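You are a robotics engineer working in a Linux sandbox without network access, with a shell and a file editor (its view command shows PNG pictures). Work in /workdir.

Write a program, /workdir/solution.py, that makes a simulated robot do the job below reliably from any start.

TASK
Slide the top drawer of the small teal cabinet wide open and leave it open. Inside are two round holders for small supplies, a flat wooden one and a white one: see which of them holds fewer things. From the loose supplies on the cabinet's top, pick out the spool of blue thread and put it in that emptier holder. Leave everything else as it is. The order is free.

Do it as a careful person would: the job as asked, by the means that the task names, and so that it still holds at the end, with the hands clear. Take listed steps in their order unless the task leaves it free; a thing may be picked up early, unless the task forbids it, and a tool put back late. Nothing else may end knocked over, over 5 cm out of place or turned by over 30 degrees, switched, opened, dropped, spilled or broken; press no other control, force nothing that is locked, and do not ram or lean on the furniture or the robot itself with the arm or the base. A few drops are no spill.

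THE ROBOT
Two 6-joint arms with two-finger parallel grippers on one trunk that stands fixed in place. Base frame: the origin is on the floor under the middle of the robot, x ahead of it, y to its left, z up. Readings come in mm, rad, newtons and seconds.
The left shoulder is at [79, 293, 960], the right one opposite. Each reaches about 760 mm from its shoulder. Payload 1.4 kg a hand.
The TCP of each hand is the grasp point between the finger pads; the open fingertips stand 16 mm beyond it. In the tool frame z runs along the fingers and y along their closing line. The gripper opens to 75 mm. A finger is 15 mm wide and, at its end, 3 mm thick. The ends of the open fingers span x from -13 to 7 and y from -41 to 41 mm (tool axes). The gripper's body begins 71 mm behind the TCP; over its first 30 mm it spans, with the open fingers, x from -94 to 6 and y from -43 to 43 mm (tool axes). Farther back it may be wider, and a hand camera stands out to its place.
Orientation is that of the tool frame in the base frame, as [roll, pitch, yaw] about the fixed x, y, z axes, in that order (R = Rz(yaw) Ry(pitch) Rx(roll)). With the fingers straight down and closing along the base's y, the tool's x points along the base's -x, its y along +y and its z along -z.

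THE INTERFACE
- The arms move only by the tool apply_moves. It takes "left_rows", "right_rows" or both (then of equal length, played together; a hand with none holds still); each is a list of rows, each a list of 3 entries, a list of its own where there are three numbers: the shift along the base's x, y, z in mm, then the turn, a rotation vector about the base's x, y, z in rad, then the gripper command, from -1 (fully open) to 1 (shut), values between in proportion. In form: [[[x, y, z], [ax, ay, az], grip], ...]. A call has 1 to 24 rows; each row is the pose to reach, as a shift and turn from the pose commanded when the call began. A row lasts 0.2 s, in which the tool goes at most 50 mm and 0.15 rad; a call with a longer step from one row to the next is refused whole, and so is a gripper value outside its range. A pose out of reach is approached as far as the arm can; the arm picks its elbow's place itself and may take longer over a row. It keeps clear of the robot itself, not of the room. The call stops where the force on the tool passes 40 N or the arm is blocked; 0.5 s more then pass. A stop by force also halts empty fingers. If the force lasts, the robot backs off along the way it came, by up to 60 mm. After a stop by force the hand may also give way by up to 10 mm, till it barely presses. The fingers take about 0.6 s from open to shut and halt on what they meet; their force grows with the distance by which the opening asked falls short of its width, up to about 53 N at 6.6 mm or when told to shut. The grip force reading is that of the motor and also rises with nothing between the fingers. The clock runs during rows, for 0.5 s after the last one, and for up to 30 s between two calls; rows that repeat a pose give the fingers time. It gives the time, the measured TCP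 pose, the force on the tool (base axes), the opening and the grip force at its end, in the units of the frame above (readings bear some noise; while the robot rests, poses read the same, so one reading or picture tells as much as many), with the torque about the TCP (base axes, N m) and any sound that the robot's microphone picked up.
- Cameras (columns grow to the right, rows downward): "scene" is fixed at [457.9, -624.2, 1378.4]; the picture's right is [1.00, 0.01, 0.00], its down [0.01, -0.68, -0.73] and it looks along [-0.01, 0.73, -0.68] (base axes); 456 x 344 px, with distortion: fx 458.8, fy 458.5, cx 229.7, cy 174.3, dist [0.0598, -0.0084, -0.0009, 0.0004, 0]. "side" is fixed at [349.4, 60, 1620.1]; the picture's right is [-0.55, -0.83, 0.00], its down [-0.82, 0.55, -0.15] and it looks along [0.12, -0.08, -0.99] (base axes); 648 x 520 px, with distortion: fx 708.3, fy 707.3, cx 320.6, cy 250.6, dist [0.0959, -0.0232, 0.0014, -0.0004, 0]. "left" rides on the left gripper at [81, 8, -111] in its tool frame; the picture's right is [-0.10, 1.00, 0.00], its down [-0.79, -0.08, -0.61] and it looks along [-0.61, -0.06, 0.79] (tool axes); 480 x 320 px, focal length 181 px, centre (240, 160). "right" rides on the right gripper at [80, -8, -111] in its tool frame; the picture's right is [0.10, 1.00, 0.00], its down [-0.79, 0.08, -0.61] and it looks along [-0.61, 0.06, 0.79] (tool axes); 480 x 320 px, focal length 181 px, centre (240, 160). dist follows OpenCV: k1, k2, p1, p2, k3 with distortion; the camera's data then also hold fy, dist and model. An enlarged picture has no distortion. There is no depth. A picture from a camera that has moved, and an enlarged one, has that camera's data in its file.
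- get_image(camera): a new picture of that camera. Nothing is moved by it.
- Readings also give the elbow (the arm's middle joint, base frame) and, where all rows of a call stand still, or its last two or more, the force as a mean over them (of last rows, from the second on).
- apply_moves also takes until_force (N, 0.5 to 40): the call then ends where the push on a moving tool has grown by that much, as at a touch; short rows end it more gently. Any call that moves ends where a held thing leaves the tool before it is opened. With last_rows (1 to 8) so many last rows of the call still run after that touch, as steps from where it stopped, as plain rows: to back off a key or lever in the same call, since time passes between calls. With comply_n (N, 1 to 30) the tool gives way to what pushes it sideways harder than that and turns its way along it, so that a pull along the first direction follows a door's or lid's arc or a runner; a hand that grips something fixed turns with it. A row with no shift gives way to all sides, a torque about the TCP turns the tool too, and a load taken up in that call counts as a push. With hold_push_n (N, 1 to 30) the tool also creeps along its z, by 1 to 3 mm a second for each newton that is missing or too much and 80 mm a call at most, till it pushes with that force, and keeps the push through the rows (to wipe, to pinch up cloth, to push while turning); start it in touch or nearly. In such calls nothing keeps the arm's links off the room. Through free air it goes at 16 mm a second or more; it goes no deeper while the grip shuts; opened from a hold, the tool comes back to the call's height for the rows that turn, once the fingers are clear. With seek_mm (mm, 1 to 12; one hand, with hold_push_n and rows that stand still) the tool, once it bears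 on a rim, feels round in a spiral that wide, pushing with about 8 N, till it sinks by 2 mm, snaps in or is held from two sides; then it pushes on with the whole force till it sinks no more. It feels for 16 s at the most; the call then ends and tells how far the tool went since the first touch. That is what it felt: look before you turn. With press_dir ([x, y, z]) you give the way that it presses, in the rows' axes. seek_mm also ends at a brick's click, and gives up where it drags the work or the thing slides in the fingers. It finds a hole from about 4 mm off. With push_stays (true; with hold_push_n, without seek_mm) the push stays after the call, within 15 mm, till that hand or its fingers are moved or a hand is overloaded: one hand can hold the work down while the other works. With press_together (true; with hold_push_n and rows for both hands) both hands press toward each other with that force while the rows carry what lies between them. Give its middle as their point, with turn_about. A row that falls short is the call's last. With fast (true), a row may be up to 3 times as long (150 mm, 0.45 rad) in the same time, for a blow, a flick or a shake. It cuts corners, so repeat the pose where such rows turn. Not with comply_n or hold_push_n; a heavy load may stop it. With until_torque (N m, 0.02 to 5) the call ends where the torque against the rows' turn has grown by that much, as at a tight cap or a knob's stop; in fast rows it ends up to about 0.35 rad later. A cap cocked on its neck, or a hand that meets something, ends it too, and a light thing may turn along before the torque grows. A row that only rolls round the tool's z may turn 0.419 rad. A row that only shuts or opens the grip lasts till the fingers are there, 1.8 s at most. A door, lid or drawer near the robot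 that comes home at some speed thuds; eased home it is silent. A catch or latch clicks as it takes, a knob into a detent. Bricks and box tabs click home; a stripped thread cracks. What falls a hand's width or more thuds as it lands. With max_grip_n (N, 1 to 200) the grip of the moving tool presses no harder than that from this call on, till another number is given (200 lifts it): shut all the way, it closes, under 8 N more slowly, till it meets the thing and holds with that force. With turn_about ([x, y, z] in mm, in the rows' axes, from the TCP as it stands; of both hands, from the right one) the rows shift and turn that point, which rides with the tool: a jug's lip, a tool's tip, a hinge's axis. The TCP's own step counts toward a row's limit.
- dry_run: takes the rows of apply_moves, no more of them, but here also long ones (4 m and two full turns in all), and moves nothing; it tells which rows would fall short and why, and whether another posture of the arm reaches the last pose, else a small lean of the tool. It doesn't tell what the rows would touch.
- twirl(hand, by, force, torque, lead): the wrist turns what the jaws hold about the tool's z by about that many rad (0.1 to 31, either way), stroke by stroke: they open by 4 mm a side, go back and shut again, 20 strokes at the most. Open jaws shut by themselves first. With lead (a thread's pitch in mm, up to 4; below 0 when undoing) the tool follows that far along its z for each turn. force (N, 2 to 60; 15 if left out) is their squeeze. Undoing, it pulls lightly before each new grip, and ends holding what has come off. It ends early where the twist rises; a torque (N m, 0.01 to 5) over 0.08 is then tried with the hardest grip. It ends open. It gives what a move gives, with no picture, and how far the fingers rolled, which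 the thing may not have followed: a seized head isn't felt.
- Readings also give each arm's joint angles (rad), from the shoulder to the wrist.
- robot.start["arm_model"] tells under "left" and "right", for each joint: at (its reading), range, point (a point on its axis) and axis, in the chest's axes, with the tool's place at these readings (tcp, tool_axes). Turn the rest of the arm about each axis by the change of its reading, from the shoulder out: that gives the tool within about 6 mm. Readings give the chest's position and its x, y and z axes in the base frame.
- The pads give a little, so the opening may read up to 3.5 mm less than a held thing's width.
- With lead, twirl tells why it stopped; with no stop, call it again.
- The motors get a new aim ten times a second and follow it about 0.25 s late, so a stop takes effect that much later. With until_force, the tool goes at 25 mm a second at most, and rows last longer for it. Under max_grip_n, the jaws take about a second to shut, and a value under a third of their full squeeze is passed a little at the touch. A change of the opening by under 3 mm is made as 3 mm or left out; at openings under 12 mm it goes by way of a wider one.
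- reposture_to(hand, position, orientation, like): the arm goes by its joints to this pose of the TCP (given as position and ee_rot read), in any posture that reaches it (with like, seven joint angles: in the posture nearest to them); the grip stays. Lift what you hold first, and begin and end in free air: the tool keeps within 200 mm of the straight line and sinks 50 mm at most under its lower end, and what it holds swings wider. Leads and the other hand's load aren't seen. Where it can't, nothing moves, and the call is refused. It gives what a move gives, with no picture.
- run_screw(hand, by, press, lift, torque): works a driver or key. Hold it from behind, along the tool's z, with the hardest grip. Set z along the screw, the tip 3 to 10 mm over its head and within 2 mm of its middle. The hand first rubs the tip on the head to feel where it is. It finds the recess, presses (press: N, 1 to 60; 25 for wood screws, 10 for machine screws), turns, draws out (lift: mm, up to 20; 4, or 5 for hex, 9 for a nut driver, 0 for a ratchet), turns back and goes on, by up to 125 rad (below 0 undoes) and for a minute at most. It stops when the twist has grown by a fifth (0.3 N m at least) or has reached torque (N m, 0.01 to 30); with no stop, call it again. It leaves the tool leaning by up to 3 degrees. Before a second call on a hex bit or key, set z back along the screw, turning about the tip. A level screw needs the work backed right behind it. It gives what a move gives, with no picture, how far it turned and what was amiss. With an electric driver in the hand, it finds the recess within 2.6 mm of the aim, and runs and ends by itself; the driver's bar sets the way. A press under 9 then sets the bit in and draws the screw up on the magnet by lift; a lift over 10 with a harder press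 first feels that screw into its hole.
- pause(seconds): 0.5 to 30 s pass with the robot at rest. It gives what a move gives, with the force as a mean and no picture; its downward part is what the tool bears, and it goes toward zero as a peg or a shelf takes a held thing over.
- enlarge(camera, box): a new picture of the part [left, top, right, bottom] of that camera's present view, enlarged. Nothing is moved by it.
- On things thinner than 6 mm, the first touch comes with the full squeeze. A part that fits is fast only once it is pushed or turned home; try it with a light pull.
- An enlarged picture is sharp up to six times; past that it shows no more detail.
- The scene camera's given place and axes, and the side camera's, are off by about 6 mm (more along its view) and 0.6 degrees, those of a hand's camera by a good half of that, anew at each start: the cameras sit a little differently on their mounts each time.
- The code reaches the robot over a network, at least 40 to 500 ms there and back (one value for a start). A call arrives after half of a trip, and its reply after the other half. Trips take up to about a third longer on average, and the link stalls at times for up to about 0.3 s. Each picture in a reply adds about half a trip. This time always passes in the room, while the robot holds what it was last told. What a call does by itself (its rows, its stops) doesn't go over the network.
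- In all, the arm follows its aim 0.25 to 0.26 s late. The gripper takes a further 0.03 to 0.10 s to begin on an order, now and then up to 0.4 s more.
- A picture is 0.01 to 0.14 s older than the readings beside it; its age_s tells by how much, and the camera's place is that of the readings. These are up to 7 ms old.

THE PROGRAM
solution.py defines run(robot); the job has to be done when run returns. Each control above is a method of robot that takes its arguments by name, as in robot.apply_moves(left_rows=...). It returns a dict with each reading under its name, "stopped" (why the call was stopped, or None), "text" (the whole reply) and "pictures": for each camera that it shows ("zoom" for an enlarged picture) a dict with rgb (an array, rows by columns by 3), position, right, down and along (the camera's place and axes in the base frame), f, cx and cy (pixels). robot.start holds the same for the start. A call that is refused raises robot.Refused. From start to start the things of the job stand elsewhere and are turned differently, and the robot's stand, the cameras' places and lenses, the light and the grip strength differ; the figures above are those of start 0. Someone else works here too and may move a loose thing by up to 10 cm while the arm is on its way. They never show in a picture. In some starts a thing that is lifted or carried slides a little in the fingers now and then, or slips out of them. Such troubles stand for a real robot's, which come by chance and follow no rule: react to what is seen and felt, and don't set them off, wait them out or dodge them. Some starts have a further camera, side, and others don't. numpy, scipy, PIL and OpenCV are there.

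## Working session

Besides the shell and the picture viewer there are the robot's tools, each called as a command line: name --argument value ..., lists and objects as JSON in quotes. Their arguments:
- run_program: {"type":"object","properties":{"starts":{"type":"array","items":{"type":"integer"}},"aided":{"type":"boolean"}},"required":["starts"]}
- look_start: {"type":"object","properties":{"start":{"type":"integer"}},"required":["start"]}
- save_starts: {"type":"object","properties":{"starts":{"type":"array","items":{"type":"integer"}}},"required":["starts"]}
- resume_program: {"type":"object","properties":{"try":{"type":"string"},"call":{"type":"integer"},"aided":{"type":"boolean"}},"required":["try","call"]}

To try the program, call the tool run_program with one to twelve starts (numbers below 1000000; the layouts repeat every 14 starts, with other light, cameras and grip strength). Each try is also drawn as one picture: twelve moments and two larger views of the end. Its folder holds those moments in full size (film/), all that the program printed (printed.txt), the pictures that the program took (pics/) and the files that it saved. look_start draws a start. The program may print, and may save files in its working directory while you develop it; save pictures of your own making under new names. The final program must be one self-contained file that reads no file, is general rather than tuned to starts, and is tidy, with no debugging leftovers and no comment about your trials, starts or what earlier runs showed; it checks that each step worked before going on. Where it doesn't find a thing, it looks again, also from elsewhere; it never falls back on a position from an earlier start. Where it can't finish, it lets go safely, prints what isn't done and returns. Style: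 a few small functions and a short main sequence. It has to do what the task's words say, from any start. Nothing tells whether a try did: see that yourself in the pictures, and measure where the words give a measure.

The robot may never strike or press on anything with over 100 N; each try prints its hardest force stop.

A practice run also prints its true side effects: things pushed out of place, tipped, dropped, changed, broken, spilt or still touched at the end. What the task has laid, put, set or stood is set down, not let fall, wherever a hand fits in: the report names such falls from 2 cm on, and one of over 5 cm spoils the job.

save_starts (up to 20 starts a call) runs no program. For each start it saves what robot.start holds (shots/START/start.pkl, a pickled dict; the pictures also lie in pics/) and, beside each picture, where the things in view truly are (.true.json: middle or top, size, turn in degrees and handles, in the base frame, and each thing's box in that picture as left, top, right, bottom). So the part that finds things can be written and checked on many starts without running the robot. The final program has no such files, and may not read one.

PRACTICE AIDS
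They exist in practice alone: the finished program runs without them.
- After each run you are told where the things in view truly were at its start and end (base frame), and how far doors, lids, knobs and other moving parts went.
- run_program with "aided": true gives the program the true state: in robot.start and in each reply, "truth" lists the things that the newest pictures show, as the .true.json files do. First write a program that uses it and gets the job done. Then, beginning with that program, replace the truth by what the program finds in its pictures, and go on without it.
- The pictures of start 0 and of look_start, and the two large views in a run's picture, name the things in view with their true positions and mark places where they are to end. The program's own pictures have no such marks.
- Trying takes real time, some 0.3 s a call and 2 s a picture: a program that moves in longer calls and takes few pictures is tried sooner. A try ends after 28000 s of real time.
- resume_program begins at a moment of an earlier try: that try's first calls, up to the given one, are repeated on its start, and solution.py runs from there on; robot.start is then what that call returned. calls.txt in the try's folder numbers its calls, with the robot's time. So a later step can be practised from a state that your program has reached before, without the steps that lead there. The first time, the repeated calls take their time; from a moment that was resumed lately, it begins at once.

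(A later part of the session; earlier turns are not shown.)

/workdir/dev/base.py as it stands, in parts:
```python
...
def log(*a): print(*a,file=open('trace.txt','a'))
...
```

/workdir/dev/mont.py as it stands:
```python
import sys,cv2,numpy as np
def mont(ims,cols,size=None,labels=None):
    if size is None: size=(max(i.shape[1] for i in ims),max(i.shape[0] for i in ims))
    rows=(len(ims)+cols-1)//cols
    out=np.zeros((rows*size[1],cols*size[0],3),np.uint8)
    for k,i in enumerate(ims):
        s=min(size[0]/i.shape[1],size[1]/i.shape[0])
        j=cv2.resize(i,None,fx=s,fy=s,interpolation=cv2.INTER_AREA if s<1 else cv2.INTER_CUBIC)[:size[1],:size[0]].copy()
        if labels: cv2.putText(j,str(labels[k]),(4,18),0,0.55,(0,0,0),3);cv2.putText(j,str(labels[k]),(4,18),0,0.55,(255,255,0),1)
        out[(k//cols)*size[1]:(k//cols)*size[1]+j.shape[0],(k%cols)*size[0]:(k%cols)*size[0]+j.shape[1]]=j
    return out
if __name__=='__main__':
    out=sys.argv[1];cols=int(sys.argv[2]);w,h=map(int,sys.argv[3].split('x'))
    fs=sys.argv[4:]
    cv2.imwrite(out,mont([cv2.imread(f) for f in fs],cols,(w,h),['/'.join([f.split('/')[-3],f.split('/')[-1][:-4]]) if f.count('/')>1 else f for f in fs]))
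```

run_program --starts '[2,4,5,6,7,8,9,10,11,12,13]' --aided true

```text
start 2: the program ran to its end; ended at 50 s after 37 calls; force stops 0; side effects: none; picture: runs/006_start2/film.png
truly, at the start (base frame, mm): top stationery cabinet drawer middle [543.0, 415.0, 537.0], slid to 0.0 (shut 0.0, open 315.0); thread spool middle [530.0, 407.0, 641.0], turned 137.0 degrees; cream note paper middle [499.0, -138.0, 760.0], its own corners [[411.0, -127.0, 760.0], [510.0, -226.0, 760.0], [586.0, -149.0, 760.0], [487.0, -50.0, 760.0]], 100% lying open; embossing folder lid middle [592.0, -9.0, 810.0], turned to -0.0 degrees (shut 0.0, open 78.0); press bed middle [595.0, -6.0, 804.0], slid to 0.0 (shut 0.0, open 165.0); crank embossing press middle [654.0, 53.0, 822.0], turned -45.0 degrees; eraser middle [675.0, 462.0, 626.0], turned -45.0 degrees
truly, at the end (base frame, mm): top stationery cabinet drawer middle [323.0, 196.0, 537.0], slid to 310.7 (shut 0.0, open 315.0); thread spool middle [530.0, 407.0, 641.0], turned 137.0 degrees; button dish middle [411.0, 234.0, 526.0], turned -134.0 degrees; cream note paper middle [499.0, -138.0, 760.0], its own corners [[411.0, -127.0, 760.0], [510.0, -226.0, 760.0], [586.0, -149.0, 760.0], [487.0, -50.0, 760.0]], 100% lying open; button middle [257.0, 229.0, 543.0], turned -45.0 degrees; button middle [270.0, 195.0, 543.0], turned -45.0 degrees; button middle [237.0, 205.0, 543.0], turned -45.0 degrees; lid middle [257.0, 208.0, 528.0], turned -45.0 degrees; embossing folder lid middle [592.0, -9.0, 810.0], turned to -0.0 degrees (shut 0.0, open 78.0)
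truly, parts that move: top stationery cabinet drawer slides from 0 (shut) to 315 (open) mm: 0 at the start, 0 to 315 on the way, 310.7 at the end; embossing folder lid turns from 0 (shut) to 78 (open) degrees: -0 at the start, -0 to -0 on the way, -0 at the end; press bed slides from 0 (shut) to 165 (open) mm: 0 at the start, 0 to 0 on the way, 0 at the end; second stationery cabinet drawer slides from 0 (shut) to 315 (open) mm: 0 at the start, 0 to 0 on the way, 0 at the end; third stationery cabinet drawer slides from 0 (shut) to 315 (open) mm: 0 at the start, 0 to 0 on the way, 0 at the end; fourth stationery cabinet drawer slides from 0 (shut) to 315 (open) mm: 0 at the start, 0 to 0 on the way, 0 at the end; fifth stationery cabinet drawer slides from 0 (shut) to 315 (open) mm: 0 at the start, 0 to 0 on the way, 0 at the end

start 4: the program ran to its end; ended at 63 s after 37 calls; force stops 0; side effects: none; picture: runs/006_start4/film.png
truly, at the start (base frame, mm): top stationery cabinet drawer middle [728.0, 10.0, 537.0], slid to 0.0 (shut 0.0, open 315.0); thread spool middle [647.0, 91.0, 641.0], turned 158.0 degrees; embossing folder lid middle [462.0, -325.0, 810.0], turned to -0.0 degrees (shut 0.0, open 78.0); press bed middle [466.0, -325.0, 804.0], slid to 0.0 (shut 0.0, open 165.0); cream note paper middle [305.0, -350.0, 760.0], its own corners [[251.0, -280.0, 760.0], [251.0, -420.0, 760.0], [359.0, -420.0, 760.0], [359.0, -280.0, 760.0]], 100% lying open; steel roller middle [550.0, -325.0, 829.0], turned to 0.0 degrees (shut 0.0, open 360.0); crank embossing press middle [550.0, -325.0, 822.0], turned -90.0 degrees; press crank middle [550.0, -427.0, 891.0], turned to 0.0 degrees (shut 0.0, open 360.0); eraser middle [729.0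, -50.0, 626.0], turned -90.0 degrees
truly, at the end (base frame, mm): top stationery cabinet drawer middle [420.0, 10.0, 537.0], slid to 307.2 (shut 0.0, open 315.0); thread spool middle [647.0, 91.0, 641.0], turned 158.0 degrees; button dish middle [384.0, -35.0, 526.0], turned -90.0 degrees; cream note paper middle [305.0, -350.0, 760.0], its own corners [[251.0, -280.0, 760.0], [251.0, -420.0, 760.0], [359.0, -420.0, 760.0], [359.0, -280.0, 760.0]], 100% lying open; embossing folder lid middle [462.0, -325.0, 810.0], turned to -0.0 degrees (shut 0.0, open 78.0); press bed middle [466.0, -325.0, 804.0], slid to 0.0 (shut 0.0, open 165.0); steel roller middle [550.0, -325.0, 829.0], turned to 0.0 degrees (shut 0.0, open 360.0); press crank middle [550.0, -427.0, 891.0], turned to 0.0 degrees (shut 0.0, open 360.0); crank embossing press middle [550.0, -325.0, 822.0], turned -90.0 degrees
truly, parts that move: top stationery cabinet drawer slides from 0 (shut) to 315 (open) mm: 0 at the start, 0 to 308.4 on the way, 307.2 at the end; embossing folder lid turns from 0 (shut) to 78 (open) degrees: -0 at the start, -0 to -0 on the way, -0 at the end; press bed slides from 0 (shut) to 165 (open) mm: 0 at the start, 0 to 0 on the way, 0 at the end; steel roller turns from 0 (shut) to 360 (open) degrees: 0 at the start, 0 to 0 on the way, 0 at the end; press crank turns from 0 (shut) to 360 (open) degrees: 0 at the start, 0 to 0 on the way, 0 at the end; second stationery cabinet drawer slides from 0 (shut) to 315 (open) mm: 0 at the start, 0 to 0 on the way, 0 at the end; third stationery cabinet drawer slides from 0 (shut) to 315 (open) mm: 0 at the start, 0 to 0 on the way, 0 at the end; fourth stationery cabinet drawer slides from 0 (shut) to 315 (open) mm: 0 at the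 start, 0 to 0 on the way, 0 at the end

start 5: the program ran to its end; ended at 47 s after 37 calls; force stops 0; side effects: none; picture: runs/006_start5/film.png
truly, at the start (base frame, mm): top stationery cabinet drawer middle [628.0, -40.0, 537.0], slid to 0.0 (shut 0.0, open 315.0); thread spool middle [548.0, -16.0, 641.0], turned 17.0 degrees; embossing folder lid middle [362.0, -375.0, 810.0], turned to -0.0 degrees (shut 0.0, open 78.0); press bed middle [366.0, -375.0, 804.0], slid to 0.0 (shut 0.0, open 165.0); steel roller middle [450.0, -375.0, 829.0], turned to 0.0 degrees (shut 0.0, open 360.0); crank embossing press middle [450.0, -375.0, 822.0], turned -90.0 degrees; cream note paper middle [205.0, -400.0, 760.0], its own corners [[151.0, -330.0, 760.0], [151.0, -470.0, 760.0], [259.0, -470.0, 760.0], [259.0, -330.0, 760.0]], 100% lying open; press crank middle [450.0, -477.0, 891.0], turned to 0.0 degrees (shut 0.0, open 360.0); eraser middle [624.0, -100.0, 626.0], turned -90.0 degrees; glue stick middle [704.0, -110.0, 668.0], turned -90.0 degrees
truly, at the end (base frame, mm): top stationery cabinet drawer middle [373.0, -40.0, 537.0], slid to 254.9 (shut 0.0, open 315.0); thread spool middle [548.0, -16.0, 641.0], turned 17.0 degrees; button dish middle [336.0, -85.0, 526.0], turned -90.0 degrees; embossing folder lid middle [362.0, -375.0, 810.0], turned to -0.0 degrees (shut 0.0, open 78.0); press bed middle [366.0, -375.0, 804.0], slid to 0.0 (shut 0.0, open 165.0); steel roller middle [450.0, -375.0, 829.0], turned to 0.0 degrees (shut 0.0, open 360.0); cream note paper middle [205.0, -400.0, 760.0], its own corners [[151.0, -330.0, 760.0], [151.0, -470.0, 760.0], [259.0, -470.0, 760.0], [259.0, -330.0, 760.0]], 100% lying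 open; crank embossing press middle [450.0, -375.0, 822.0], turned -90.0 degrees; press crank middle [450.0, -477.0, 891.0], turned to 0.0 degrees (shut 0.0, open 360.0); punch lever middle [535.0, -630.0, 833.0], turned to -0.0 degrees (shut 0.0, open 15.0); punch catch drawer middle [499.0, -630.0, 767.0], slid to 0.0 (shut 0.0, open 100.0)
truly, parts that move: top stationery cabinet drawer slides from 0 (shut) to 315 (open) mm: 0 at the start, 0 to 256.6 on the way, 254.9 at the end; embossing folder lid turns from 0 (shut) to 78 (open) degrees: -0 at the start, -0 to -0 on the way, -0 at the end; press bed slides from 0 (shut) to 165 (open) mm: 0 at the start, 0 to 0 on the way, 0 at the end; steel roller turns from 0 (shut) to 360 (open) degrees: 0 at the start, 0 to 0 on the way, 0 at the end; press crank turns from 0 (shut) to 360 (open) degrees: 0 at the start, 0 to 0 on the way, 0 at the end; second stationery cabinet drawer slides from 0 (shut) to 315 (open) mm: 0 at the start, 0 to 0 on the way, 0 at the end; third stationery cabinet drawer slides from 0 (shut) to 315 (open) mm: 0 at the start, 0 to 0 on the way, 0 at the end; fourth stationery cabinet drawer slides from 0 (shut) to 315 (open) mm: 0 at the start, 0 to 0 on the way, 0 at the end

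start 6: the program ran to its end; ended at 48 s after 37 calls; force stops 0; side effects: none; picture: runs/006_start6/film.png
truly, at the start (base frame, mm): top stationery cabinet drawer middle [728.0, 10.0, 537.0], slid to 0.0 (shut 0.0, open 315.0); thread spool middle [665.0, -52.0, 641.0], turned -42.0 degrees; embossing folder lid middle [462.0, -325.0, 810.0], turned to -0.0 degrees (shut 0.0, open 78.0); press bed middle [466.0, -325.0, 804.0], slid to 0.0 (shut 0.0, open 165.0); cream note paper middle [305.0, -350.0, 760.0], its own corners [[251.0, -280.0, 760.0], [251.0, -420.0, 760.0], [359.0, -420.0, 760.0], [359.0, -280.0, 760.0]], 100% lying open; steel roller middle [550.0, -325.0, 829.0], turned to 0.0 degrees (shut 0.0, open 360.0); crank embossing press middle [550.0, -325.0, 822.0], turned -90.0 degrees; press crank middle [550.0, -427.0, 891.0], turned to 0.0 degrees (shut 0.0, open 360.0)
truly, at the end (base frame, mm): top stationery cabinet drawer middle [427.0, 10.0, 537.0], slid to 301.0 (shut 0.0, open 315.0); thread spool middle [665.0, -52.0, 641.0], turned -42.0 degrees; button dish middle [390.0, -35.0, 526.0], turned -90.0 degrees; cream note paper middle [305.0, -350.0, 760.0], its own corners [[251.0, -280.0, 760.0], [251.0, -420.0, 760.0], [359.0, -420.0, 760.0], [359.0, -280.0, 760.0]], 100% lying open; embossing folder lid middle [462.0, -325.0, 810.0], turned to -0.0 degrees (shut 0.0, open 78.0); press bed middle [466.0, -325.0, 804.0], slid to 0.0 (shut 0.0, open 165.0); steel roller middle [550.0, -325.0, 829.0], turned to 0.0 degrees (shut 0.0, open 360.0); crank embossing press middle [550.0, -325.0, 822.0], turned -90.0 degrees
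truly, parts that move: top stationery cabinet drawer slides from 0 (shut) to 315 (open) mm: 0 at the start, 0 to 302.4 on the way, 301 at the end; embossing folder lid turns from 0 (shut) to 78 (open) degrees: -0 at the start, -0 to -0 on the way, -0 at the end; press bed slides from 0 (shut) to 165 (open) mm: 0 at the start, 0 to 0 on the way, 0 at the end; steel roller turns from 0 (shut) to 360 (open) degrees: 0 at the start, 0 to 0 on the way, 0 at the end; press crank turns from 0 (shut) to 360 (open) degrees: 0 at the start, 0 to 0 on the way, 0 at the end; second stationery cabinet drawer slides from 0 (shut) to 315 (open) mm: 0 at the start, 0 to 0 on the way, 0 at the end; third stationery cabinet drawer slides from 0 (shut) to 315 (open) mm: 0 at the start, 0 to 0 on the way, 0 at the end; fourth stationery cabinet drawer slides from 0 (shut) to 315 (open) mm: 0 at the start, 0 to 0 on the way, 0 at the end

start 7: the program ran to its end; ended at 52 s after 37 calls; force stops 0; side effects: none; picture: runs/006_start7/film.png
truly, at the start (base frame, mm): top stationery cabinet drawer middle [522.0, -507.0, 537.0], slid to 0.0 (shut 0.0, open 315.0); thread spool middle [597.0, -409.0, 641.0], turned -146.0 degrees; embossing folder lid middle [97.0, -557.0, 810.0], turned to -0.0 degrees (shut 0.0, open 78.0); press bed middle [100.0, -559.0, 804.0], slid to 0.0 (shut 0.0, open 165.0); crank embossing press middle [159.0, -619.0, 822.0], turned -135.0 degrees; cream note paper middle [-32.0, -463.0, 760.0], its own corners [[-21.0, -375.0, 760.0], [-120.0, -474.0, 760.0], [-43.0, -551.0, 760.0], [56.0, -452.0, 760.0]], 100% lying open; press crank middle [87.0, -690.0, 891.0], turned to 0.0 degrees (shut 0.0, open 360.0)
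truly, at the end (base frame, mm): top stationery cabinet drawer middle [316.0, -302.0, 537.0], slid to 291.1 (shut 0.0, open 315.0); thread spool middle [597.0, -409.0, 641.0], turned -146.0 degrees; button dish middle [367.0, -374.0, 526.0], turned 48.0 degrees; embossing folder lid middle [97.0, -557.0, 810.0], turned to -0.0 degrees (shut 0.0, open 78.0); press bed middle [100.0, -559.0, 804.0], slid to 0.0 (shut 0.0, open 165.0); crank embossing press middle [159.0, -619.0, 822.0], turned -135.0 degrees; cream note paper middle [-32.0, -463.0, 760.0], its own corners [[-21.0, -375.0, 760.0], [-120.0, -474.0, 760.0], [-43.0, -551.0, 760.0], [56.0, -452.0, 760.0]], 100% lying open; button middle [315.0, -248.0, 543.0], turned -135.0 degrees; button middle [349.0, -236.0, 543.0], turned -135.0 degrees; button middle [325.0, -216.0, 543.0], turned -135.0 degrees; lid middle [328.0, -236.0, 528.0], turned -135.0 degrees; press crank middle [87.0, -690.0, 891.0], turned to 0.0 degrees (shut 0.0, open 360.0)
truly, parts that move: top stationery cabinet drawer slides from 0 (shut) to 315 (open) mm: 0 at the start, 0 to 298.1 on the way, 291.1 at the end; embossing folder lid turns from 0 (shut) to 78 (open) degrees: -0 at the start, -0 to -0 on the way, -0 at the end; press bed slides from 0 (shut) to 165 (open) mm: 0 at the start, 0 to 0 on the way, 0 at the end; press crank turns from 0 (shut) to 360 (open) degrees: 0 at the start, 0 to 0 on the way, 0 at the end; second stationery cabinet drawer slides from 0 (shut) to 315 (open) mm: 0 at the start, 0 to 0 on the way, 0 at the end; third stationery cabinet drawer slides from 0 (shut) to 315 (open) mm: 0 at the start, 0 to 0 on the way, 0 at the end; fourth stationery cabinet drawer slides from 0 (shut) to 315 (open) mm: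 0 at the start, 0 to 0 on the way, 0 at the end; fifth stationery cabinet drawer slides from 0 (shut) to 315 (open) mm: 0 at the start, 0 to 0 on the way, 0 at the end

start 8: the program ran to its end; ended at 59 s after 37 calls; force stops 0; side effects: none; picture: runs/006_start8/film.png
truly, at the start (base frame, mm): top stationery cabinet drawer middle [678.0, -40.0, 537.0], slid to 0.0 (shut 0.0, open 315.0); thread spool middle [572.0, -28.0, 641.0], turned 85.0 degrees; embossing folder lid middle [412.0, -375.0, 810.0], turned to -0.0 degrees (shut 0.0, open 78.0); press bed middle [416.0, -375.0, 804.0], slid to 0.0 (shut 0.0, open 165.0); cream note paper middle [255.0, -400.0, 760.0], its own corners [[201.0, -330.0, 760.0], [201.0, -470.0, 760.0], [309.0, -470.0, 760.0], [309.0, -330.0, 760.0]], 100% lying open; steel roller middle [500.0, -375.0, 829.0], turned to 0.0 degrees (shut 0.0, open 360.0); crank embossing press middle [500.0, -375.0, 822.0], turned -90.0 degrees; press crank middle [500.0, -477.0, 891.0], turned to 0.0 degrees (shut 0.0, open 360.0); eraser middle [674.0, -100.0, 626.0], turned -90.0 degrees
truly, at the end (base frame, mm): top stationery cabinet drawer middle [364.0, -40.0, 537.0], slid to 313.3 (shut 0.0, open 315.0); thread spool middle [572.0, -28.0, 641.0], turned 85.0 degrees; button dish middle [327.0, -85.0, 526.0], turned -90.0 degrees; embossing folder lid middle [412.0, -375.0, 810.0], turned to -0.0 degrees (shut 0.0, open 78.0); press bed middle [416.0, -375.0, 804.0], slid to 0.0 (shut 0.0, open 165.0); cream note paper middle [255.0, -400.0, 760.0], its own corners [[201.0, -330.0, 760.0], [201.0, -470.0, 760.0], [309.0, -470.0, 760.0], [309.0, -330.0, 760.0]], 100% lying open; steel roller middle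 [500.0, -375.0, 829.0], turned to 0.0 degrees (shut 0.0, open 360.0); crank embossing press middle [500.0, -375.0, 822.0], turned -90.0 degrees; press crank middle [500.0, -477.0, 891.0], turned to 0.0 degrees (shut 0.0, open 360.0)
truly, parts that move: top stationery cabinet drawer slides from 0 (shut) to 315 (open) mm: 0 at the start, 0 to 314.5 on the way, 313.3 at the end; embossing folder lid turns from 0 (shut) to 78 (open) degrees: -0 at the start, -0 to -0 on the way, -0 at the end; press bed slides from 0 (shut) to 165 (open) mm: 0 at the start, 0 to 0 on the way, 0 at the end; steel roller turns from 0 (shut) to 360 (open) degrees: 0 at the start, 0 to 0 on the way, 0 at the end; press crank turns from 0 (shut) to 360 (open) degrees: 0 at the start, 0 to 0 on the way, 0 at the end; second stationery cabinet drawer slides from 0 (shut) to 315 (open) mm: 0 at the start, 0 to 0 on the way, 0 at the end; third stationery cabinet drawer slides from 0 (shut) to 315 (open) mm: 0 at the start, 0 to 0 on the way, 0 at the end; fourth stationery cabinet drawer slides from 0 (shut) to 315 (open) mm: 0 at the start, 0 to 0 on the way, 0 at the end

start 9: the program ran to its end; ended at 49 s after 37 calls; force stops 0; side effects: none; picture: runs/006_start9/film.png
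truly, at the start (base frame, mm): top stationery cabinet drawer middle [678.0, 10.0, 537.0], slid to 0.0 (shut 0.0, open 315.0); thread spool middle [602.0, 15.0, 641.0], turned -80.0 degrees; embossing folder lid middle [412.0, -325.0, 810.0], turned to -0.0 degrees (shut 0.0, open 78.0); press bed middle [416.0, -325.0, 804.0], slid to 0.0 (shut 0.0, open 165.0); steel roller middle [500.0, -325.0, 829.0], turned to 0.0 degrees (shut 0.0, open 360.0); crank embossing press middle [500.0, -325.0, 822.0], turned -90.0 degrees; cream note paper middle [255.0, -350.0, 760.0], its own corners [[201.0, -280.0, 760.0], [201.0, -420.0, 760.0], [309.0, -420.0, 760.0], [309.0, -280.0, 760.0]], 100% lying open; press crank middle [500.0, -427.0, 891.0], turned to 0.0 degrees (shut 0.0, open 360.0); eraser middle [655.0, -50.0, 626.0], turned -90.0 degrees; glue stick middle [735.0, -60.0, 668.0], turned -90.0 degrees
truly, at the end (base frame, mm): top stationery cabinet drawer middle [369.0, 10.0, 537.0], slid to 308.7 (shut 0.0, open 315.0); thread spool middle [602.0, 15.0, 641.0], turned -80.0 degrees; button dish middle [332.0, -35.0, 526.0], turned -90.0 degrees; embossing folder lid middle [412.0, -325.0, 810.0], turned to -0.0 degrees (shut 0.0, open 78.0); press bed middle [416.0, -325.0, 804.0], slid to 0.0 (shut 0.0, open 165.0); cream note paper middle [255.0, -350.0, 760.0], its own corners [[201.0, -280.0, 760.0], [201.0, -420.0, 760.0], [309.0, -420.0, 760.0], [309.0, -280.0, 760.0]], 100% lying open; steel roller middle [500.0, -325.0, 829.0], turned to 0.0 degrees (shut 0.0, open 360.0); press crank middle [500.0, -427.0, 891.0], turned to 0.0 degrees (shut 0.0, open 360.0); crank embossing press middle [500.0, -325.0, 822.0], turned -90.0 degrees; punch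 lever middle [585.0, -580.0, 833.0], turned to -0.0 degrees (shut 0.0, open 15.0); punch catch drawer middle [549.0, -580.0, 767.0], slid to 0.0 (shut 0.0, open 100.0)
truly, parts that move: top stationery cabinet drawer slides from 0 (shut) to 315 (open) mm: 0 at the start, 0 to 311.5 on the way, 308.7 at the end; embossing folder lid turns from 0 (shut) to 78 (open) degrees: -0 at the start, -0 to -0 on the way, -0 at the end; press bed slides from 0 (shut) to 165 (open) mm: 0 at the start, 0 to 0 on the way, 0 at the end; steel roller turns from 0 (shut) to 360 (open) degrees: 0 at the start, 0 to 0 on the way, 0 at the end; press crank turns from 0 (shut) to 360 (open) degrees: 0 at the start, 0 to 0 on the way, 0 at the end; punch catch drawer slides from 0 (shut) to 100 (open) mm: 0 at the start, 0 to 0 on the way, 0 at the end; second stationery cabinet drawer slides from 0 (shut) to 315 (open) mm: 0 at the start, 0 to 0 on the way, 0 at the end; third stationery cabinet drawer slides from 0 (shut) to 315 (open) mm: 0 at the start, 0 to 0 on the way, 0 at the end

start 10: the program ran to its end; ended at 58 s after 37 calls; force stops 0; side effects: none; picture: runs/006_start10/film.png
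truly, at the start (base frame, mm): top stationery cabinet drawer middle [678.0, 10.0, 537.0], slid to 0.0 (shut 0.0, open 315.0); thread spool middle [671.0, 23.0, 641.0], turned -27.0 degrees; embossing folder lid middle [412.0, -325.0, 810.0], turned to -0.0 degrees (shut 0.0, open 78.0); press bed middle [416.0, -325.0, 804.0], slid to 0.0 (shut 0.0, open 165.0); steel roller middle [500.0, -325.0, 829.0], turned to 0.0 degrees (shut 0.0, open 360.0); crank embossing press middle [500.0, -325.0, 822.0], turned -90.0 degrees; cream note paper middle [255.0, -350.0, 760.0], its own corners [[201.0, -280.0, 760.0], [201.0, -420.0, 760.0], [309.0, -420.0, 760.0], [309.0, -280.0, 760.0]], 100% lying open; press crank middle [500.0, -427.0, 891.0], turned to 0.0 degrees (shut 0.0, open 360.0); eraser middle [620.0, -15.0, 626.0], turned -90.0 degrees; pink washi tape roll middle [710.0, 85.0, 627.0], turned -90.0 degrees; glue stick middle [700.0, -25.0, 668.0], turned -90.0 degrees
truly, at the end (base frame, mm): top stationery cabinet drawer middle [376.0, 10.0, 537.0], slid to 302.0 (shut 0.0, open 315.0); thread spool middle [644.0, 72.0, 641.0], turned -26.0 degrees; button dish middle [339.0, -35.0, 526.0], turned -90.0 degrees; embossing folder lid middle [412.0, -325.0, 810.0], turned to -0.0 degrees (shut 0.0, open 78.0); press bed middle [416.0, -325.0, 804.0], slid to 0.0 (shut 0.0, open 165.0); cream note paper middle [255.0, -350.0, 760.0], its own corners [[201.0, -280.0, 760.0], [201.0, -420.0, 760.0], [309.0, -420.0, 760.0], [309.0, -280.0, 760.0]], 100% lying open; steel roller middle [500.0, -325.0, 829.0], turned to 0.0 degrees (shut 0.0, open 360.0); press crank middle [500.0, -427.0, 891.0], turned to 0.0 degrees (shut 0.0, open 360.0); crank embossing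 press middle [500.0, -325.0, 822.0], turned -90.0 degrees; punch lever middle [585.0, -580.0, 833.0], turned to -0.0 degrees (shut 0.0, open 15.0); punch catch drawer middle [549.0, -580.0, 767.0], slid to 0.0 (shut 0.0, open 100.0)
truly, parts that move: top stationery cabinet drawer slides from 0 (shut) to 315 (open) mm: 0 at the start, 0 to 303.8 on the way, 302 at the end; embossing folder lid turns from 0 (shut) to 78 (open) degrees: -0 at the start, -0 to -0 on the way, -0 at the end; press bed slides from 0 (shut) to 165 (open) mm: 0 at the start, 0 to 0 on the way, 0 at the end; steel roller turns from 0 (shut) to 360 (open) degrees: 0 at the start, 0 to 0 on the way, 0 at the end; press crank turns from 0 (shut) to 360 (open) degrees: 0 at the start, 0 to 0 on the way, 0 at the end; punch catch drawer slides from 0 (shut) to 100 (open) mm: 0 at the start, 0 to 0 on the way, 0 at the end; second stationery cabinet drawer slides from 0 (shut) to 315 (open) mm: 0 at the start, 0 to 0 on the way, 0 at the end; third stationery cabinet drawer slides from 0 (shut) to 315 (open) mm: 0 at the start, 0 to 0 on the way, 0 at the end

start 11: the program ran to its end; ended at 47 s after 37 calls; force stops 4, the hardest at 48 N; side effects: none; picture: runs/006_start11/film.png
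truly, at the start (base frame, mm): top stationery cabinet drawer middle [728.0, -40.0, 537.0], slid to 0.0 (shut 0.0, open 315.0); thread spool middle [652.0, 75.0, 641.0], turned 152.0 degrees; embossing folder lid middle [462.0, -375.0, 810.0], turned to -0.0 degrees (shut 0.0, open 78.0); press bed middle [466.0, -375.0, 804.0], slid to 0.0 (shut 0.0, open 165.0); cream note paper middle [305.0, -400.0, 760.0], its own corners [[251.0, -330.0, 760.0], [251.0, -470.0, 760.0], [359.0, -470.0, 760.0], [359.0, -330.0, 760.0]], 100% lying open; steel roller middle [550.0, -375.0, 829.0], turned to 0.0 degrees (shut 0.0, open 360.0); crank embossing press middle [550.0, -375.0, 822.0], turned -90.0 degrees; press crank middle [550.0, -477.0, 891.0], turned to 0.0 degrees (shut 0.0, open 360.0); eraser middle [670.0, -57.0, 626.0], turned -90.0 degrees
truly, at the end (base frame, mm): top stationery cabinet drawer middle [538.0, -40.0, 537.0], slid to 189.2 (shut 0.0, open 315.0); thread spool middle [652.0, 75.0, 641.0], turned 152.0 degrees; button dish middle [538.0, -89.0, 526.0], turned -91.0 degrees; cream note paper middle [305.0, -400.0, 760.0], its own corners [[251.0, -330.0, 760.0], [251.0, -470.0, 760.0], [359.0, -470.0, 760.0], [359.0, -330.0, 760.0]], 100% lying open; embossing folder lid middle [462.0, -375.0, 810.0], turned to -0.0 degrees (shut 0.0, open 78.0); press bed middle [466.0, -375.0, 804.0], slid to 0.0 (shut 0.0, open 165.0); steel roller middle [550.0, -375.0, 829.0], turned to 0.0 degrees (shut 0.0, open 360.0); crank embossing press middle [550.0, -375.0, 822.0], turned -90.0 degrees; press crank middle [550.0, -477.0, 891.0], turned to 0.0 degrees (shut 0.0, open 360.0)
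truly, parts that move: top stationery cabinet drawer slides from 0 (shut) to 315 (open) mm: 0 at the start, 0 to 289.7 on the way, 189.2 at the end; embossing folder lid turns from 0 (shut) to 78 (open) degrees: -0 at the start, -0 to -0 on the way, -0 at the end; press bed slides from 0 (shut) to 165 (open) mm: 0 at the start, 0 to 0 on the way, 0 at the end; steel roller turns from 0 (shut) to 360 (open) degrees: 0 at the start, 0 to 0 on the way, 0 at the end; press crank turns from 0 (shut) to 360 (open) degrees: 0 at the start, 0 to 0 on the way, 0 at the end; second stationery cabinet drawer slides from 0 (shut) to 315 (open) mm: 0 at the start, 0 to 0 on the way, 0 at the end; third stationery cabinet drawer slides from 0 (shut) to 315 (open) mm: 0 at the start, 0 to 0 on the way, 0 at the end; fourth stationery cabinet drawer slides from 0 (shut) to 315 (open) mm: 0 at the start, 0 to 0 on the way, 0 at the end

start 12: the program ran to its end; ended at 54 s after 37 calls; force stops 0; side effects: button dish was pushed out of place; picture: runs/006_start12/film.png
truly, at the start (base frame, mm): top stationery cabinet drawer middle [678.0, 10.0, 537.0], slid to 0.0 (shut 0.0, open 315.0); thread spool middle [577.0, -64.0, 641.0], turned 146.0 degrees; embossing folder lid middle [412.0, -325.0, 810.0], turned to -0.0 degrees (shut 0.0, open 78.0); press bed middle [416.0, -325.0, 804.0], slid to 0.0 (shut 0.0, open 165.0); steel roller middle [500.0, -325.0, 829.0], turned to 0.0 degrees (shut 0.0, open 360.0); crank embossing press middle [500.0, -325.0, 822.0], turned -90.0 degrees; cream note paper middle [255.0, -350.0, 760.0], its own corners [[201.0, -280.0, 760.0], [201.0, -420.0, 760.0], [309.0, -420.0, 760.0], [309.0, -280.0, 760.0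]], 100% lying open; press crank middle [500.0, -427.0, 891.0], turned to 0.0 degrees (shut 0.0, open 360.0); eraser middle [620.0, -108.0, 626.0], turned -90.0 degrees; glue stick middle [700.0, -118.0, 668.0], turned -90.0 degrees; pink washi tape roll middle [710.0, -8.0, 627.0], turned -90.0 degrees
truly, at the end (base frame, mm): top stationery cabinet drawer middle [369.0, 10.0, 537.0], slid to 309.0 (shut 0.0, open 315.0); thread spool middle [577.0, -64.0, 641.0], turned 146.0 degrees; button dish middle [407.0, -20.0, 526.0], turned -88.0 degrees; embossing folder lid middle [412.0, -325.0, 810.0], turned to -0.0 degrees (shut 0.0, open 78.0); press bed middle [416.0, -325.0, 804.0], slid to 0.0 (shut 0.0, open 165.0); cream note paper middle [255.0, -350.0, 760.0], its own corners [[201.0, -280.0, 760.0], [201.0, -420.0, 760.0], [309.0, -420.0, 760.0], [309.0, -280.0, 760.0]], 100% lying open; steel roller middle [500.0, -325.0, 829.0], turned to 0.0 degrees (shut 0.0, open 360.0); press crank middle [500.0, -427.0, 891.0], turned to 0.0 degrees (shut 0.0, open 360.0); crank embossing press middle [500.0, -325.0, 822.0], turned -90.0 degrees; punch catch drawer middle [549.0, -580.0, 767.0], slid to 0.0 (shut 0.0, open 100.0); punch lever middle [585.0, -580.0, 833.0], turned to -0.0 degrees (shut 0.0, open 15.0)
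truly, parts that move: top stationery cabinet drawer slides from 0 (shut) to 315 (open) mm: 0 at the start, 0 to 312.2 on the way, 309 at the end; embossing folder lid turns from 0 (shut) to 78 (open) degrees: -0 at the start, -0 to -0 on the way, -0 at the end; press bed slides from 0 (shut) to 165 (open) mm: 0 at the start, 0 to 0 on the way, 0 at the end; steel roller turns from 0 (shut) to 360 (open) degrees: 0 at the start, 0 to 0 on the way, 0 at the end; press crank turns from 0 (shut) to 360 (open) degrees: 0 at the start, 0 to 0 on the way, 0 at the end; punch lever turns from 0 (shut) to 15 (open) degrees: -0 at the start, -0 to -0 on the way, -0 at the end; punch catch drawer slides from 0 (shut) to 100 (open) mm: 0 at the start, 0 to 0 on the way, 0 at the end; second stationery cabinet drawer slides from 0 (shut) to 315 (open) mm: 0 at the start, 0 to 0 on the way, 0 at the end

start 13: the program ran to its end; ended at 48 s after 37 calls; force stops 0; side effects: none; picture: runs/006_start13/film.png
truly, at the start (base frame, mm): top stationery cabinet drawer middle [678.0, 10.0, 537.0], slid to 0.0 (shut 0.0, open 315.0); thread spool middle [617.0, 133.0, 641.0], turned -99.0 degrees; embossing folder lid middle [412.0, -325.0, 810.0], turned to -0.0 degrees (shut 0.0, open 78.0); press bed middle [416.0, -325.0, 804.0], slid to 0.0 (shut 0.0, open 165.0); steel roller middle [500.0, -325.0, 829.0], turned to 0.0 degrees (shut 0.0, open 360.0); crank embossing press middle [500.0, -325.0, 822.0], turned -90.0 degrees; cream note paper middle [255.0, -350.0, 760.0], its own corners [[201.0, -280.0, 760.0], [201.0, -420.0, 760.0], [309.0, -420.0, 760.0], [309.0, -280.0, 760.0]], 100% lying open; press crank middle [500.0, -427.0, 891.0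], turned to 0.0 degrees (shut 0.0, open 360.0); eraser middle [620.0, -86.0, 626.0], turned -90.0 degrees; glue stick middle [700.0, -96.0, 668.0], turned -90.0 degrees
truly, at the end (base frame, mm): top stationery cabinet drawer middle [363.0, 10.0, 537.0], slid to 314.2 (shut 0.0, open 315.0); thread spool middle [646.0, 57.0, 641.0], turned -95.0 degrees; button dish middle [326.0, -35.0, 526.0], turned -90.0 degrees; embossing folder lid middle [412.0, -325.0, 810.0], turned to -0.0 degrees (shut 0.0, open 78.0); press bed middle [416.0, -325.0, 804.0], slid to 0.0 (shut 0.0, open 165.0); cream note paper middle [255.0, -350.0, 760.0], its own corners [[201.0, -280.0, 760.0], [201.0, -420.0, 760.0], [309.0, -420.0, 760.0], [309.0, -280.0, 760.0]], 100% lying open; steel roller middle [500.0, -325.0, 829.0], turned to 0.0 degrees (shut 0.0, open 360.0); crank embossing press middle [500.0, -325.0, 822.0], turned -90.0 degrees; punch lever middle [585.0, -580.0, 833.0], turned to -0.0 degrees (shut 0.0, open 15.0); punch catch drawer middle [549.0, -580.0, 767.0], slid to 0.0 (shut 0.0, open 100.0)
truly, parts that move: top stationery cabinet drawer slides from 0 (shut) to 315 (open) mm: 0 at the start, 0 to 315 on the way, 314.2 at the end; embossing folder lid turns from 0 (shut) to 78 (open) degrees: -0 at the start, -0 to -0 on the way, -0 at the end; press bed slides from 0 (shut) to 165 (open) mm: 0 at the start, 0 to 0 on the way, 0 at the end; steel roller turns from 0 (shut) to 360 (open) degrees: 0 at the start, 0 to 0 on the way, 0 at the end; press crank turns from 0 (shut) to 360 (open) degrees: 0 at the start, 0 to 0 on the way, 0 at the end; punch catch drawer slides from 0 (shut) to 100 (open) mm: 0 at the start, 0 to 0 on the way, 0 at the end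; second stationery cabinet drawer slides from 0 (shut) to 315 (open) mm: 0 at the start, 0 to 0 on the way, 0 at the end; third stationery cabinet drawer slides from 0 (shut) to 315 (open) mm: 0 at the start, 0 to 0 on the way, 0 at the end
```

```bash
cd /workdir; cat > dev/tr.py <<'E'
import pickle,sys
for d in sys.argv[1:]:
    L=pickle.load(open(d+'/log.pkl','rb'));print(d)
    for tag,r in L:
        T={t['name']:t for t in r.get('truth',[])}
        if r.get('pictures') and 'button dish' in T and 'top stationery cabinet drawer' in T:
            print('  ',tag,list(r['pictures']),T['button dish']['centre'],T['top stationery cabinet drawer']['now'],T.get('lid',{}).get('centre'))
E
python3 dev/tr.py runs/006_start12 runs/006_start11; sed -n 4,22p runs/006_start12/trace.txt | cut -c1-170;  sed -n 4,22p runs/006_start11/trace.txt | cut -c1-250
python3 dev/mont.py viz/a.png 4 480x320 $(for s in 2 4 5 6 7 8 9 10 11 12 13; do ls runs/006_start$s/pics/*side.png | tail -1; done)
```

```text
runs/006_start12
   get_image ['left'] [411.0, -20.0, 526.0] 305.4 [335.0, 65.0, 528.0]
   get_image ['left'] [407.0, -20.0, 526.0] 309.0 [331.0, 65.0, 528.0]
   enlarge ['zoom'] [407.0, -20.0, 526.0] 309.0 [331.0, 65.0, 528.0]
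   get_image ['left'] [407.0, -20.0, 526.0] 309.0 [331.0, 65.0, 528.0]
   enlarge ['zoom'] [407.0, -20.0, 526.0] 309.0 [331.0, 65.0, 528.0]
   get_image ['left'] [407.0, -20.0, 526.0] 309.0 [331.0, 65.0, 528.0]
   get_image ['right'] [407.0, -20.0, 526.0] 309.0 [331.0, 65.0, 528.0]
   enlarge ['zoom'] [407.0, -20.0, 526.0] 309.0 None
   get_image ['right'] [407.0, -20.0, 526.0] 309.0 None
   enlarge ['zoom'] [407.0, -20.0, 526.0] 309.0 None
   get_image ['side'] [407.0, -20.0, 526.0] 309.0 None
   get_image ['scene'] [407.0, -20.0, 526.0] 309.0 None
runs/006_start11
   get_image ['right'] [438.0, -89.0, 526.0] 288.6 [401.0, 15.0, 528.0]
   get_image ['left'] [538.0, -89.0, 526.0] 189.2 [501.0, 15.0, 528.0]
   enlarge ['zoom'] [538.0, -89.0, 526.0] 189.2 [501.0, 15.0, 528.0]
   get_image ['side'] [538.0, -89.0, 526.0] 189.2 None
   get_image ['scene'] [538.0, -89.0, 526.0] 189.2 None
pre t 9.9 left at [477.4  24.2 608.2] err [-3.06  2.04 -0.27] [ 1.06 -0.14  0.06] F [-2.7, 2.5, 3.6] open 38.1 0.1 None []
in t 12.3 left at [522.4   5.3 552.3] err [ 2.4 -4.7  0.3] [-0.31 -0.62 -0.13] F [-3.2, 2.2, 3.0] open 38.1 0.2 None []
in2 t 13.5 left at [522.1  10.4 549.8] err [ 2.1  0.4 -2.2] [-0.13  0.04 -0.  ] F [1.2, -0.4, 0.1] open 38.1 0.0 None []
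shut t 16.7 left at [522.   11.5 549.3] err [-0.1  1.1 -0.5] [-0.13 -0.1   0.42] F [-0.4, -1.7, 0.6] open 12.1 22.4 None []
pull t 19.8 left at [441.3   9.7 551.1] err [19.3 -1.8  1.8] [-1.43 -3.58  0.06] F [5.1, -1.4, -0.4] open 12.2 23.2 None []
76.9 []
pull t 22.8 left at [326.6  11.6 552.4] err [4.6 0.1 3.1] [ 1.32 -1.39  0.45] F [3.4, 3.1, 3.7] open 12.4 24.0 None []
188.7 []
pull t 25.7 left at [209.8  11.6 551.9] err [-7.2  0.1  2.6] [0.91 1.63 0.6 ] F [3.8, 0.7, 5.9] open 12.2 23.1 None []
305.3 []
open t 27.8 left at [204.5  11.2 549.3] err [-5.3 -0.4 -2.6] [-0.8   1.49 -1.08] F [2.0, 0.9, 4.0] open 20.6 1.1 None []
back t 29.8 left at [197.8  17.2 588.2] err [-11.7   6.  -11.1] [ 0.21  2.17 -1.2 ] F [1.8, -1.3, -2.6] open 20.2 0.0 None []
312.2
up t 31.9 left at [307.7  12.2 716.9] err [-6.8  1.  -2.4] [0.11 1.47 0.24] F [1.7, -2.3, -1.8] open 74.8 0.1 None []
over t 35.7 left at [428.6   4.5 745.2] err [ 3.1 -6.7 10.2] [ 0.02 -1.04 -0.71] F [-6.0, 4.5, 1.2] open 74.8 0.0 None []
over2 t 37.9 left at [472.3  12.8 755. ] err [ -3.2   1.6 -10. ] [0.34 1.04 0.94] F [3.2, -2.5, -1.5] open 74.8 0.1 None []
away t 41.9 left at [292.3 301.8 958.7] err [ 2.3  1.8 -1.3] [ 0.6   0.09 -0.22] F [-0.9, -1.2, -2.2] open 74.8 0.1 None []
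spool t 45.0 right at [ 498.5 -103.6  826.6] err [-1.31 -4.36  0.75] [-0.06  0.06 -0.18] F [-3.6, -1.1, 1.0] open 75.0 0.0 None []
spool t 47.6 right at [531.8 -82.6 711.5] err [-0.17  1.95  1.  ] [ 0.05 -0.08  0.38] F [-4.2, -2.3, 4.0] open 75.0 0.1 None []
pre t 9.0 right at [529.  -51.  606.3] err [-1.46  1.16 -2.17] [-0.56  0.03 -0.16] F [-4.6, -3.6, 5.6] open 38.1 0.0 None []
in t 11.1 right at [572.2 -39.3 554.4] err [2.2 0.7 2.4] [ 0.05 -0.37  0.18] F [-5.3, -2.6, 4.4] open 38.1 0.1 None []
in2 t 12.1 right at [570.7 -40.1 551.9] err [ 0.7 -0.1 -0.1] [0.01 0.03 0.12] F [-4.1, -2.7, 5.1] open 38.1 0.0 None []
shut t 15.1 right at [573.7 -39.1 553.9] err [3. 1. 2.] [-0.03 -0.8   0.12] F [-1.5, -0.5, 2.4] open 11.2 27.1 None []
pull t 17.8 right at [481.6 -37.7 547. ] err [ 7.9  1.4 -6.9] [ 1.22 -1.39  1.69] F [1.7, -1.2, 0.8] open 11.5 28.9 None []
87.0 []
pull t 20.6 right at [374.6 -38.2 542.5] err [  0.9   0.9 -11.4] [-0.16 -0.82  1.99] F [4.3, 1.7, -1.7] open 11.9 24.1 None []
188.9 []
pull t 23.2 right at [269.4 -35.5 542. ] err [  0.7   3.6 -11.9] [ 1.62 -0.76  1.7 ] F [4.2, 4.6, -13.8] open 12.2 26.4 None []
288.6 []
open t 25.1 right at [267.6 -37.2 542.9] err [-1.8 -1.7  0.9] [-0.41  0.51 -1.31] F [3.2, 3.8, -16.1] open 20.6 1.9 None []
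back t 26.4 right at [267.2 -37.8 543.6] err [ -5.4  -0.6 -49.3] [ 1.33 -1.02  0.48] F [-0.6, -1.6, -0.9] open 20.3 0.1 stopped in row 4 (right hand): the force on the tool passed its limit at 40 N (the readings are from after the stop); the commande
289.7
up t 27.8 right at [282.1 -39.9 548.1] err [ -95.5   -2.7 -164.8] [4.73 4.09 4.1 ] F [-0.9, 0.0, -2.2] open 74.9 0.2 stopped in row 4 (right hand): the force on the tool passed its limit at 41 N (the readings are from after the stop); the commanded p
over t 29.9 right at [339.  -40.7 546. ] err [-149.6   -3.5 -189. ] [ 6.4  -0.52 70.69] F [0.2, 0.3, -3.2] open 74.9 1.3 stopped in row 6 (right hand): the force on the tool passed its limit at 48 N (the readings are from after the stop); the command
over2 t 31.8 right at [348.7 -44.  546. ] err [-189.9   -6.8 -219. ] [-9.61 10.55 71.41] F [0.8, 1.3, -3.0] open 74.9 0.5 stopped in row 5 (right hand): the force on the tool passed its limit at 48 N (the readings are from after the stop); the comman
away t 36.1 right at [ 291.  -301.3  963.8] err [ 1.  -1.3  3.8] [ 0.23  1.4  -2.18] F [0.2, -0.2, -1.8] open 74.9 0.1 None []
spool t 39.5 left at [570.4 107.1 827.8] err [-2.28  1.95  1.95] [-0.01  0.39  0.46] F [-5.0, 2.2, 1.5] open 74.9 0.0 None []
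spool t 41.5 left at [608.7  92.2 713.3] err [ 2.97 -0.39  2.8 ] [-0.32 -0.65  0.14] F [-2.4, 1.3, 1.6] open 74.9 0.0 None []
```

View /workdir/viz/a.png

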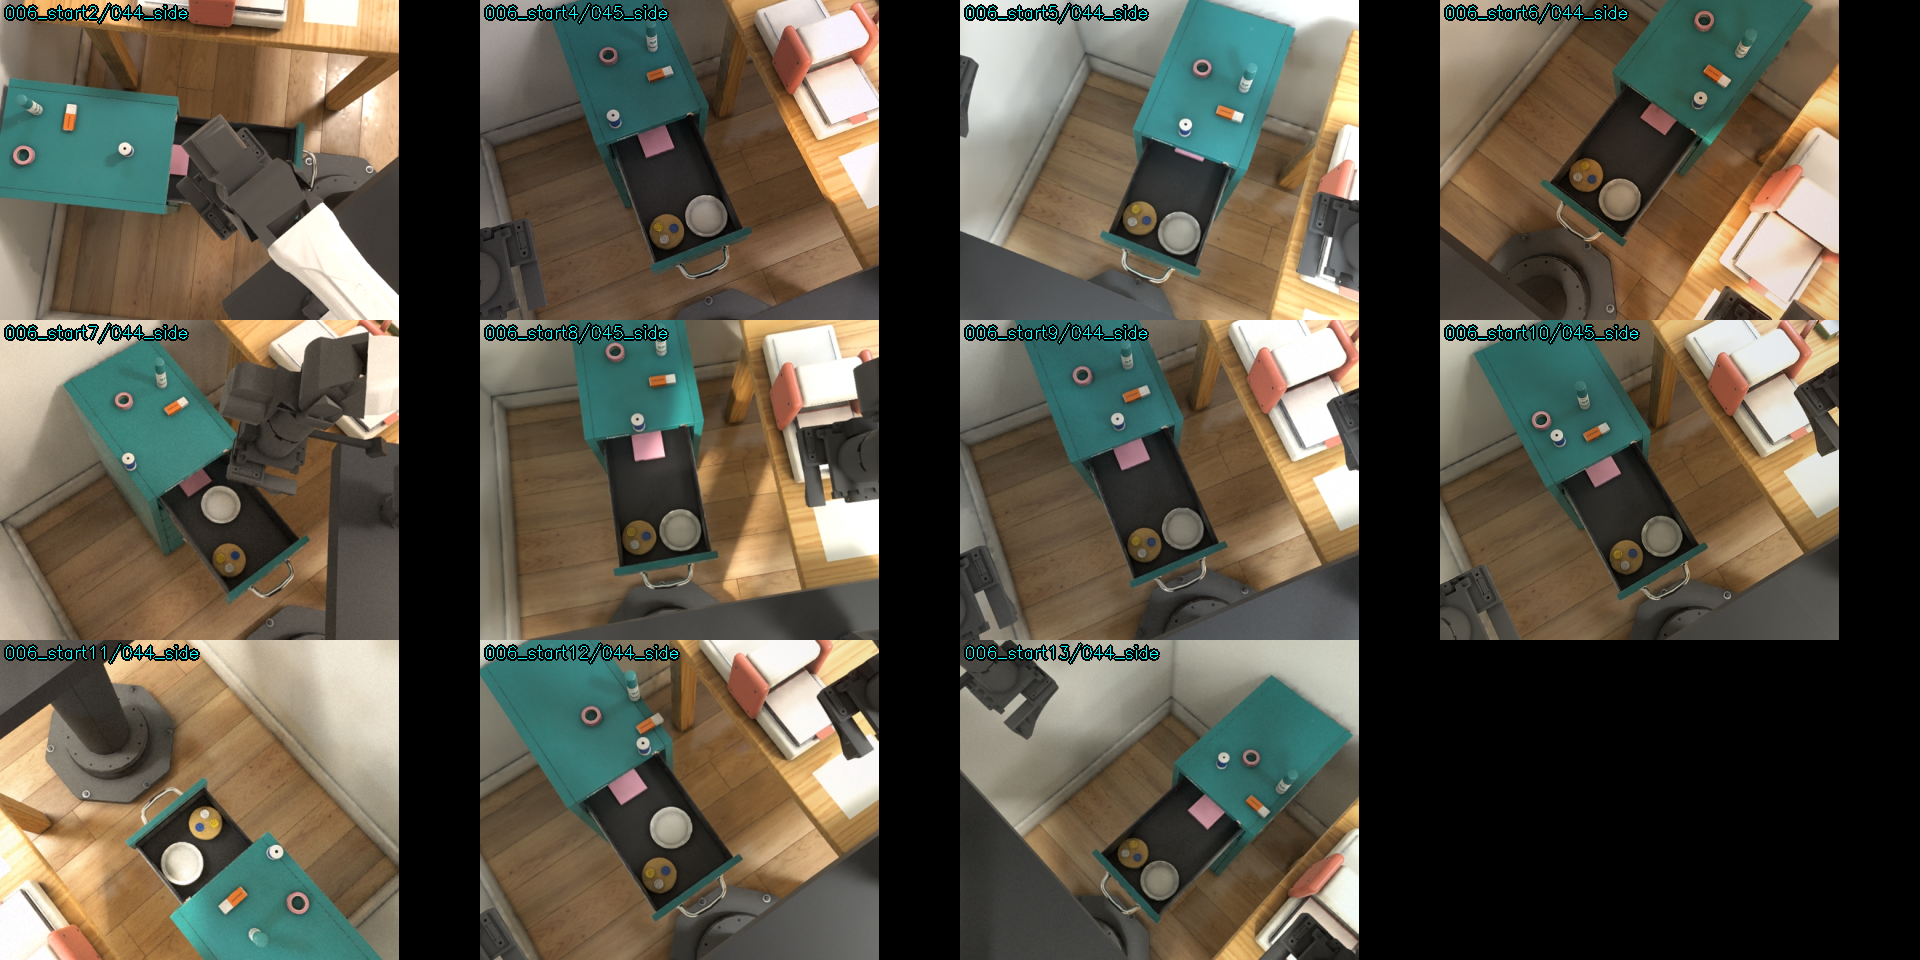

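```bash
cd /workdir; ls runs/006_start11/pics | grep png | tr '\n' ' '; P=runs/006_start11/pics;  python3 dev/mont.py viz/a.png 3 600x400 $(ls $P/*right.png | sed -n '5,9p') $(ls runs/006_start12/pics/*left.png | sed -n '7p'); python3 -c "
import pickle
L=pickle.load(open('runs/006_start11/log.pkl','rb'))
for t,r in L:
    if t in('back',): print(r['text'])
"
```

```text
000_left.png 000_right.png 000_scene.png 000_side.png 003_right.png 006_right.png 008_right.png 012_right.png 014_right.png 020_right.png 024_right.png 025_zoom.png 028_right.png 029_zoom.png 031_right.png 035_left.png 036_zoom.png 039_left.png 040_zoom.png 044_side.png 045_scene.png time: 26.4
left_position: [290.2, 299.4, 959.9]
left_ee_rot: [3.131, 0.167, 3.142]
left_ft_force: [-0.6, -0.5, -0.7]
left_moment: [0.02, 0.03, -0.04]
left_opening: 74.9
left_gripper_force: 0.1
left_joint angles: [0.009, -0.145, 0.0, 2.025, 1.096, 1.583, 0.009]
left_elbow: [41.9, 300.0, 1221.0]
right_position: [267.2, -37.8, 543.6]
right_ee_rot: [3.077, 0.044, -1.555]
right_ft_force: [-0.6, -1.6, -0.9]
right_moment: [0.02, -0.03, 0.04]
right_opening: 20.3
right_gripper_force: 0.1
right_joint angles: [0.942, 1.342, 0.0, 1.663, 0.14, 1.494, -0.646]
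right_elbow: [223.1, -75.8, 1020.0]
right joints allow a turn about the tool's z of: [2.793, -1.396]
chest position: [0.0, -0.1, 960.0]
chest axes: [[1.0, 0.0, 0.0], [0.0, 1.0, 0.0], [0.0, 0.0, 1.0]]
stops so far: 1, the hardest at 40 N
stopped in row 4 (right hand): the force on the tool passed its limit at 40 N (the readings are from after the stop); the commanded pose is now the measured one
```

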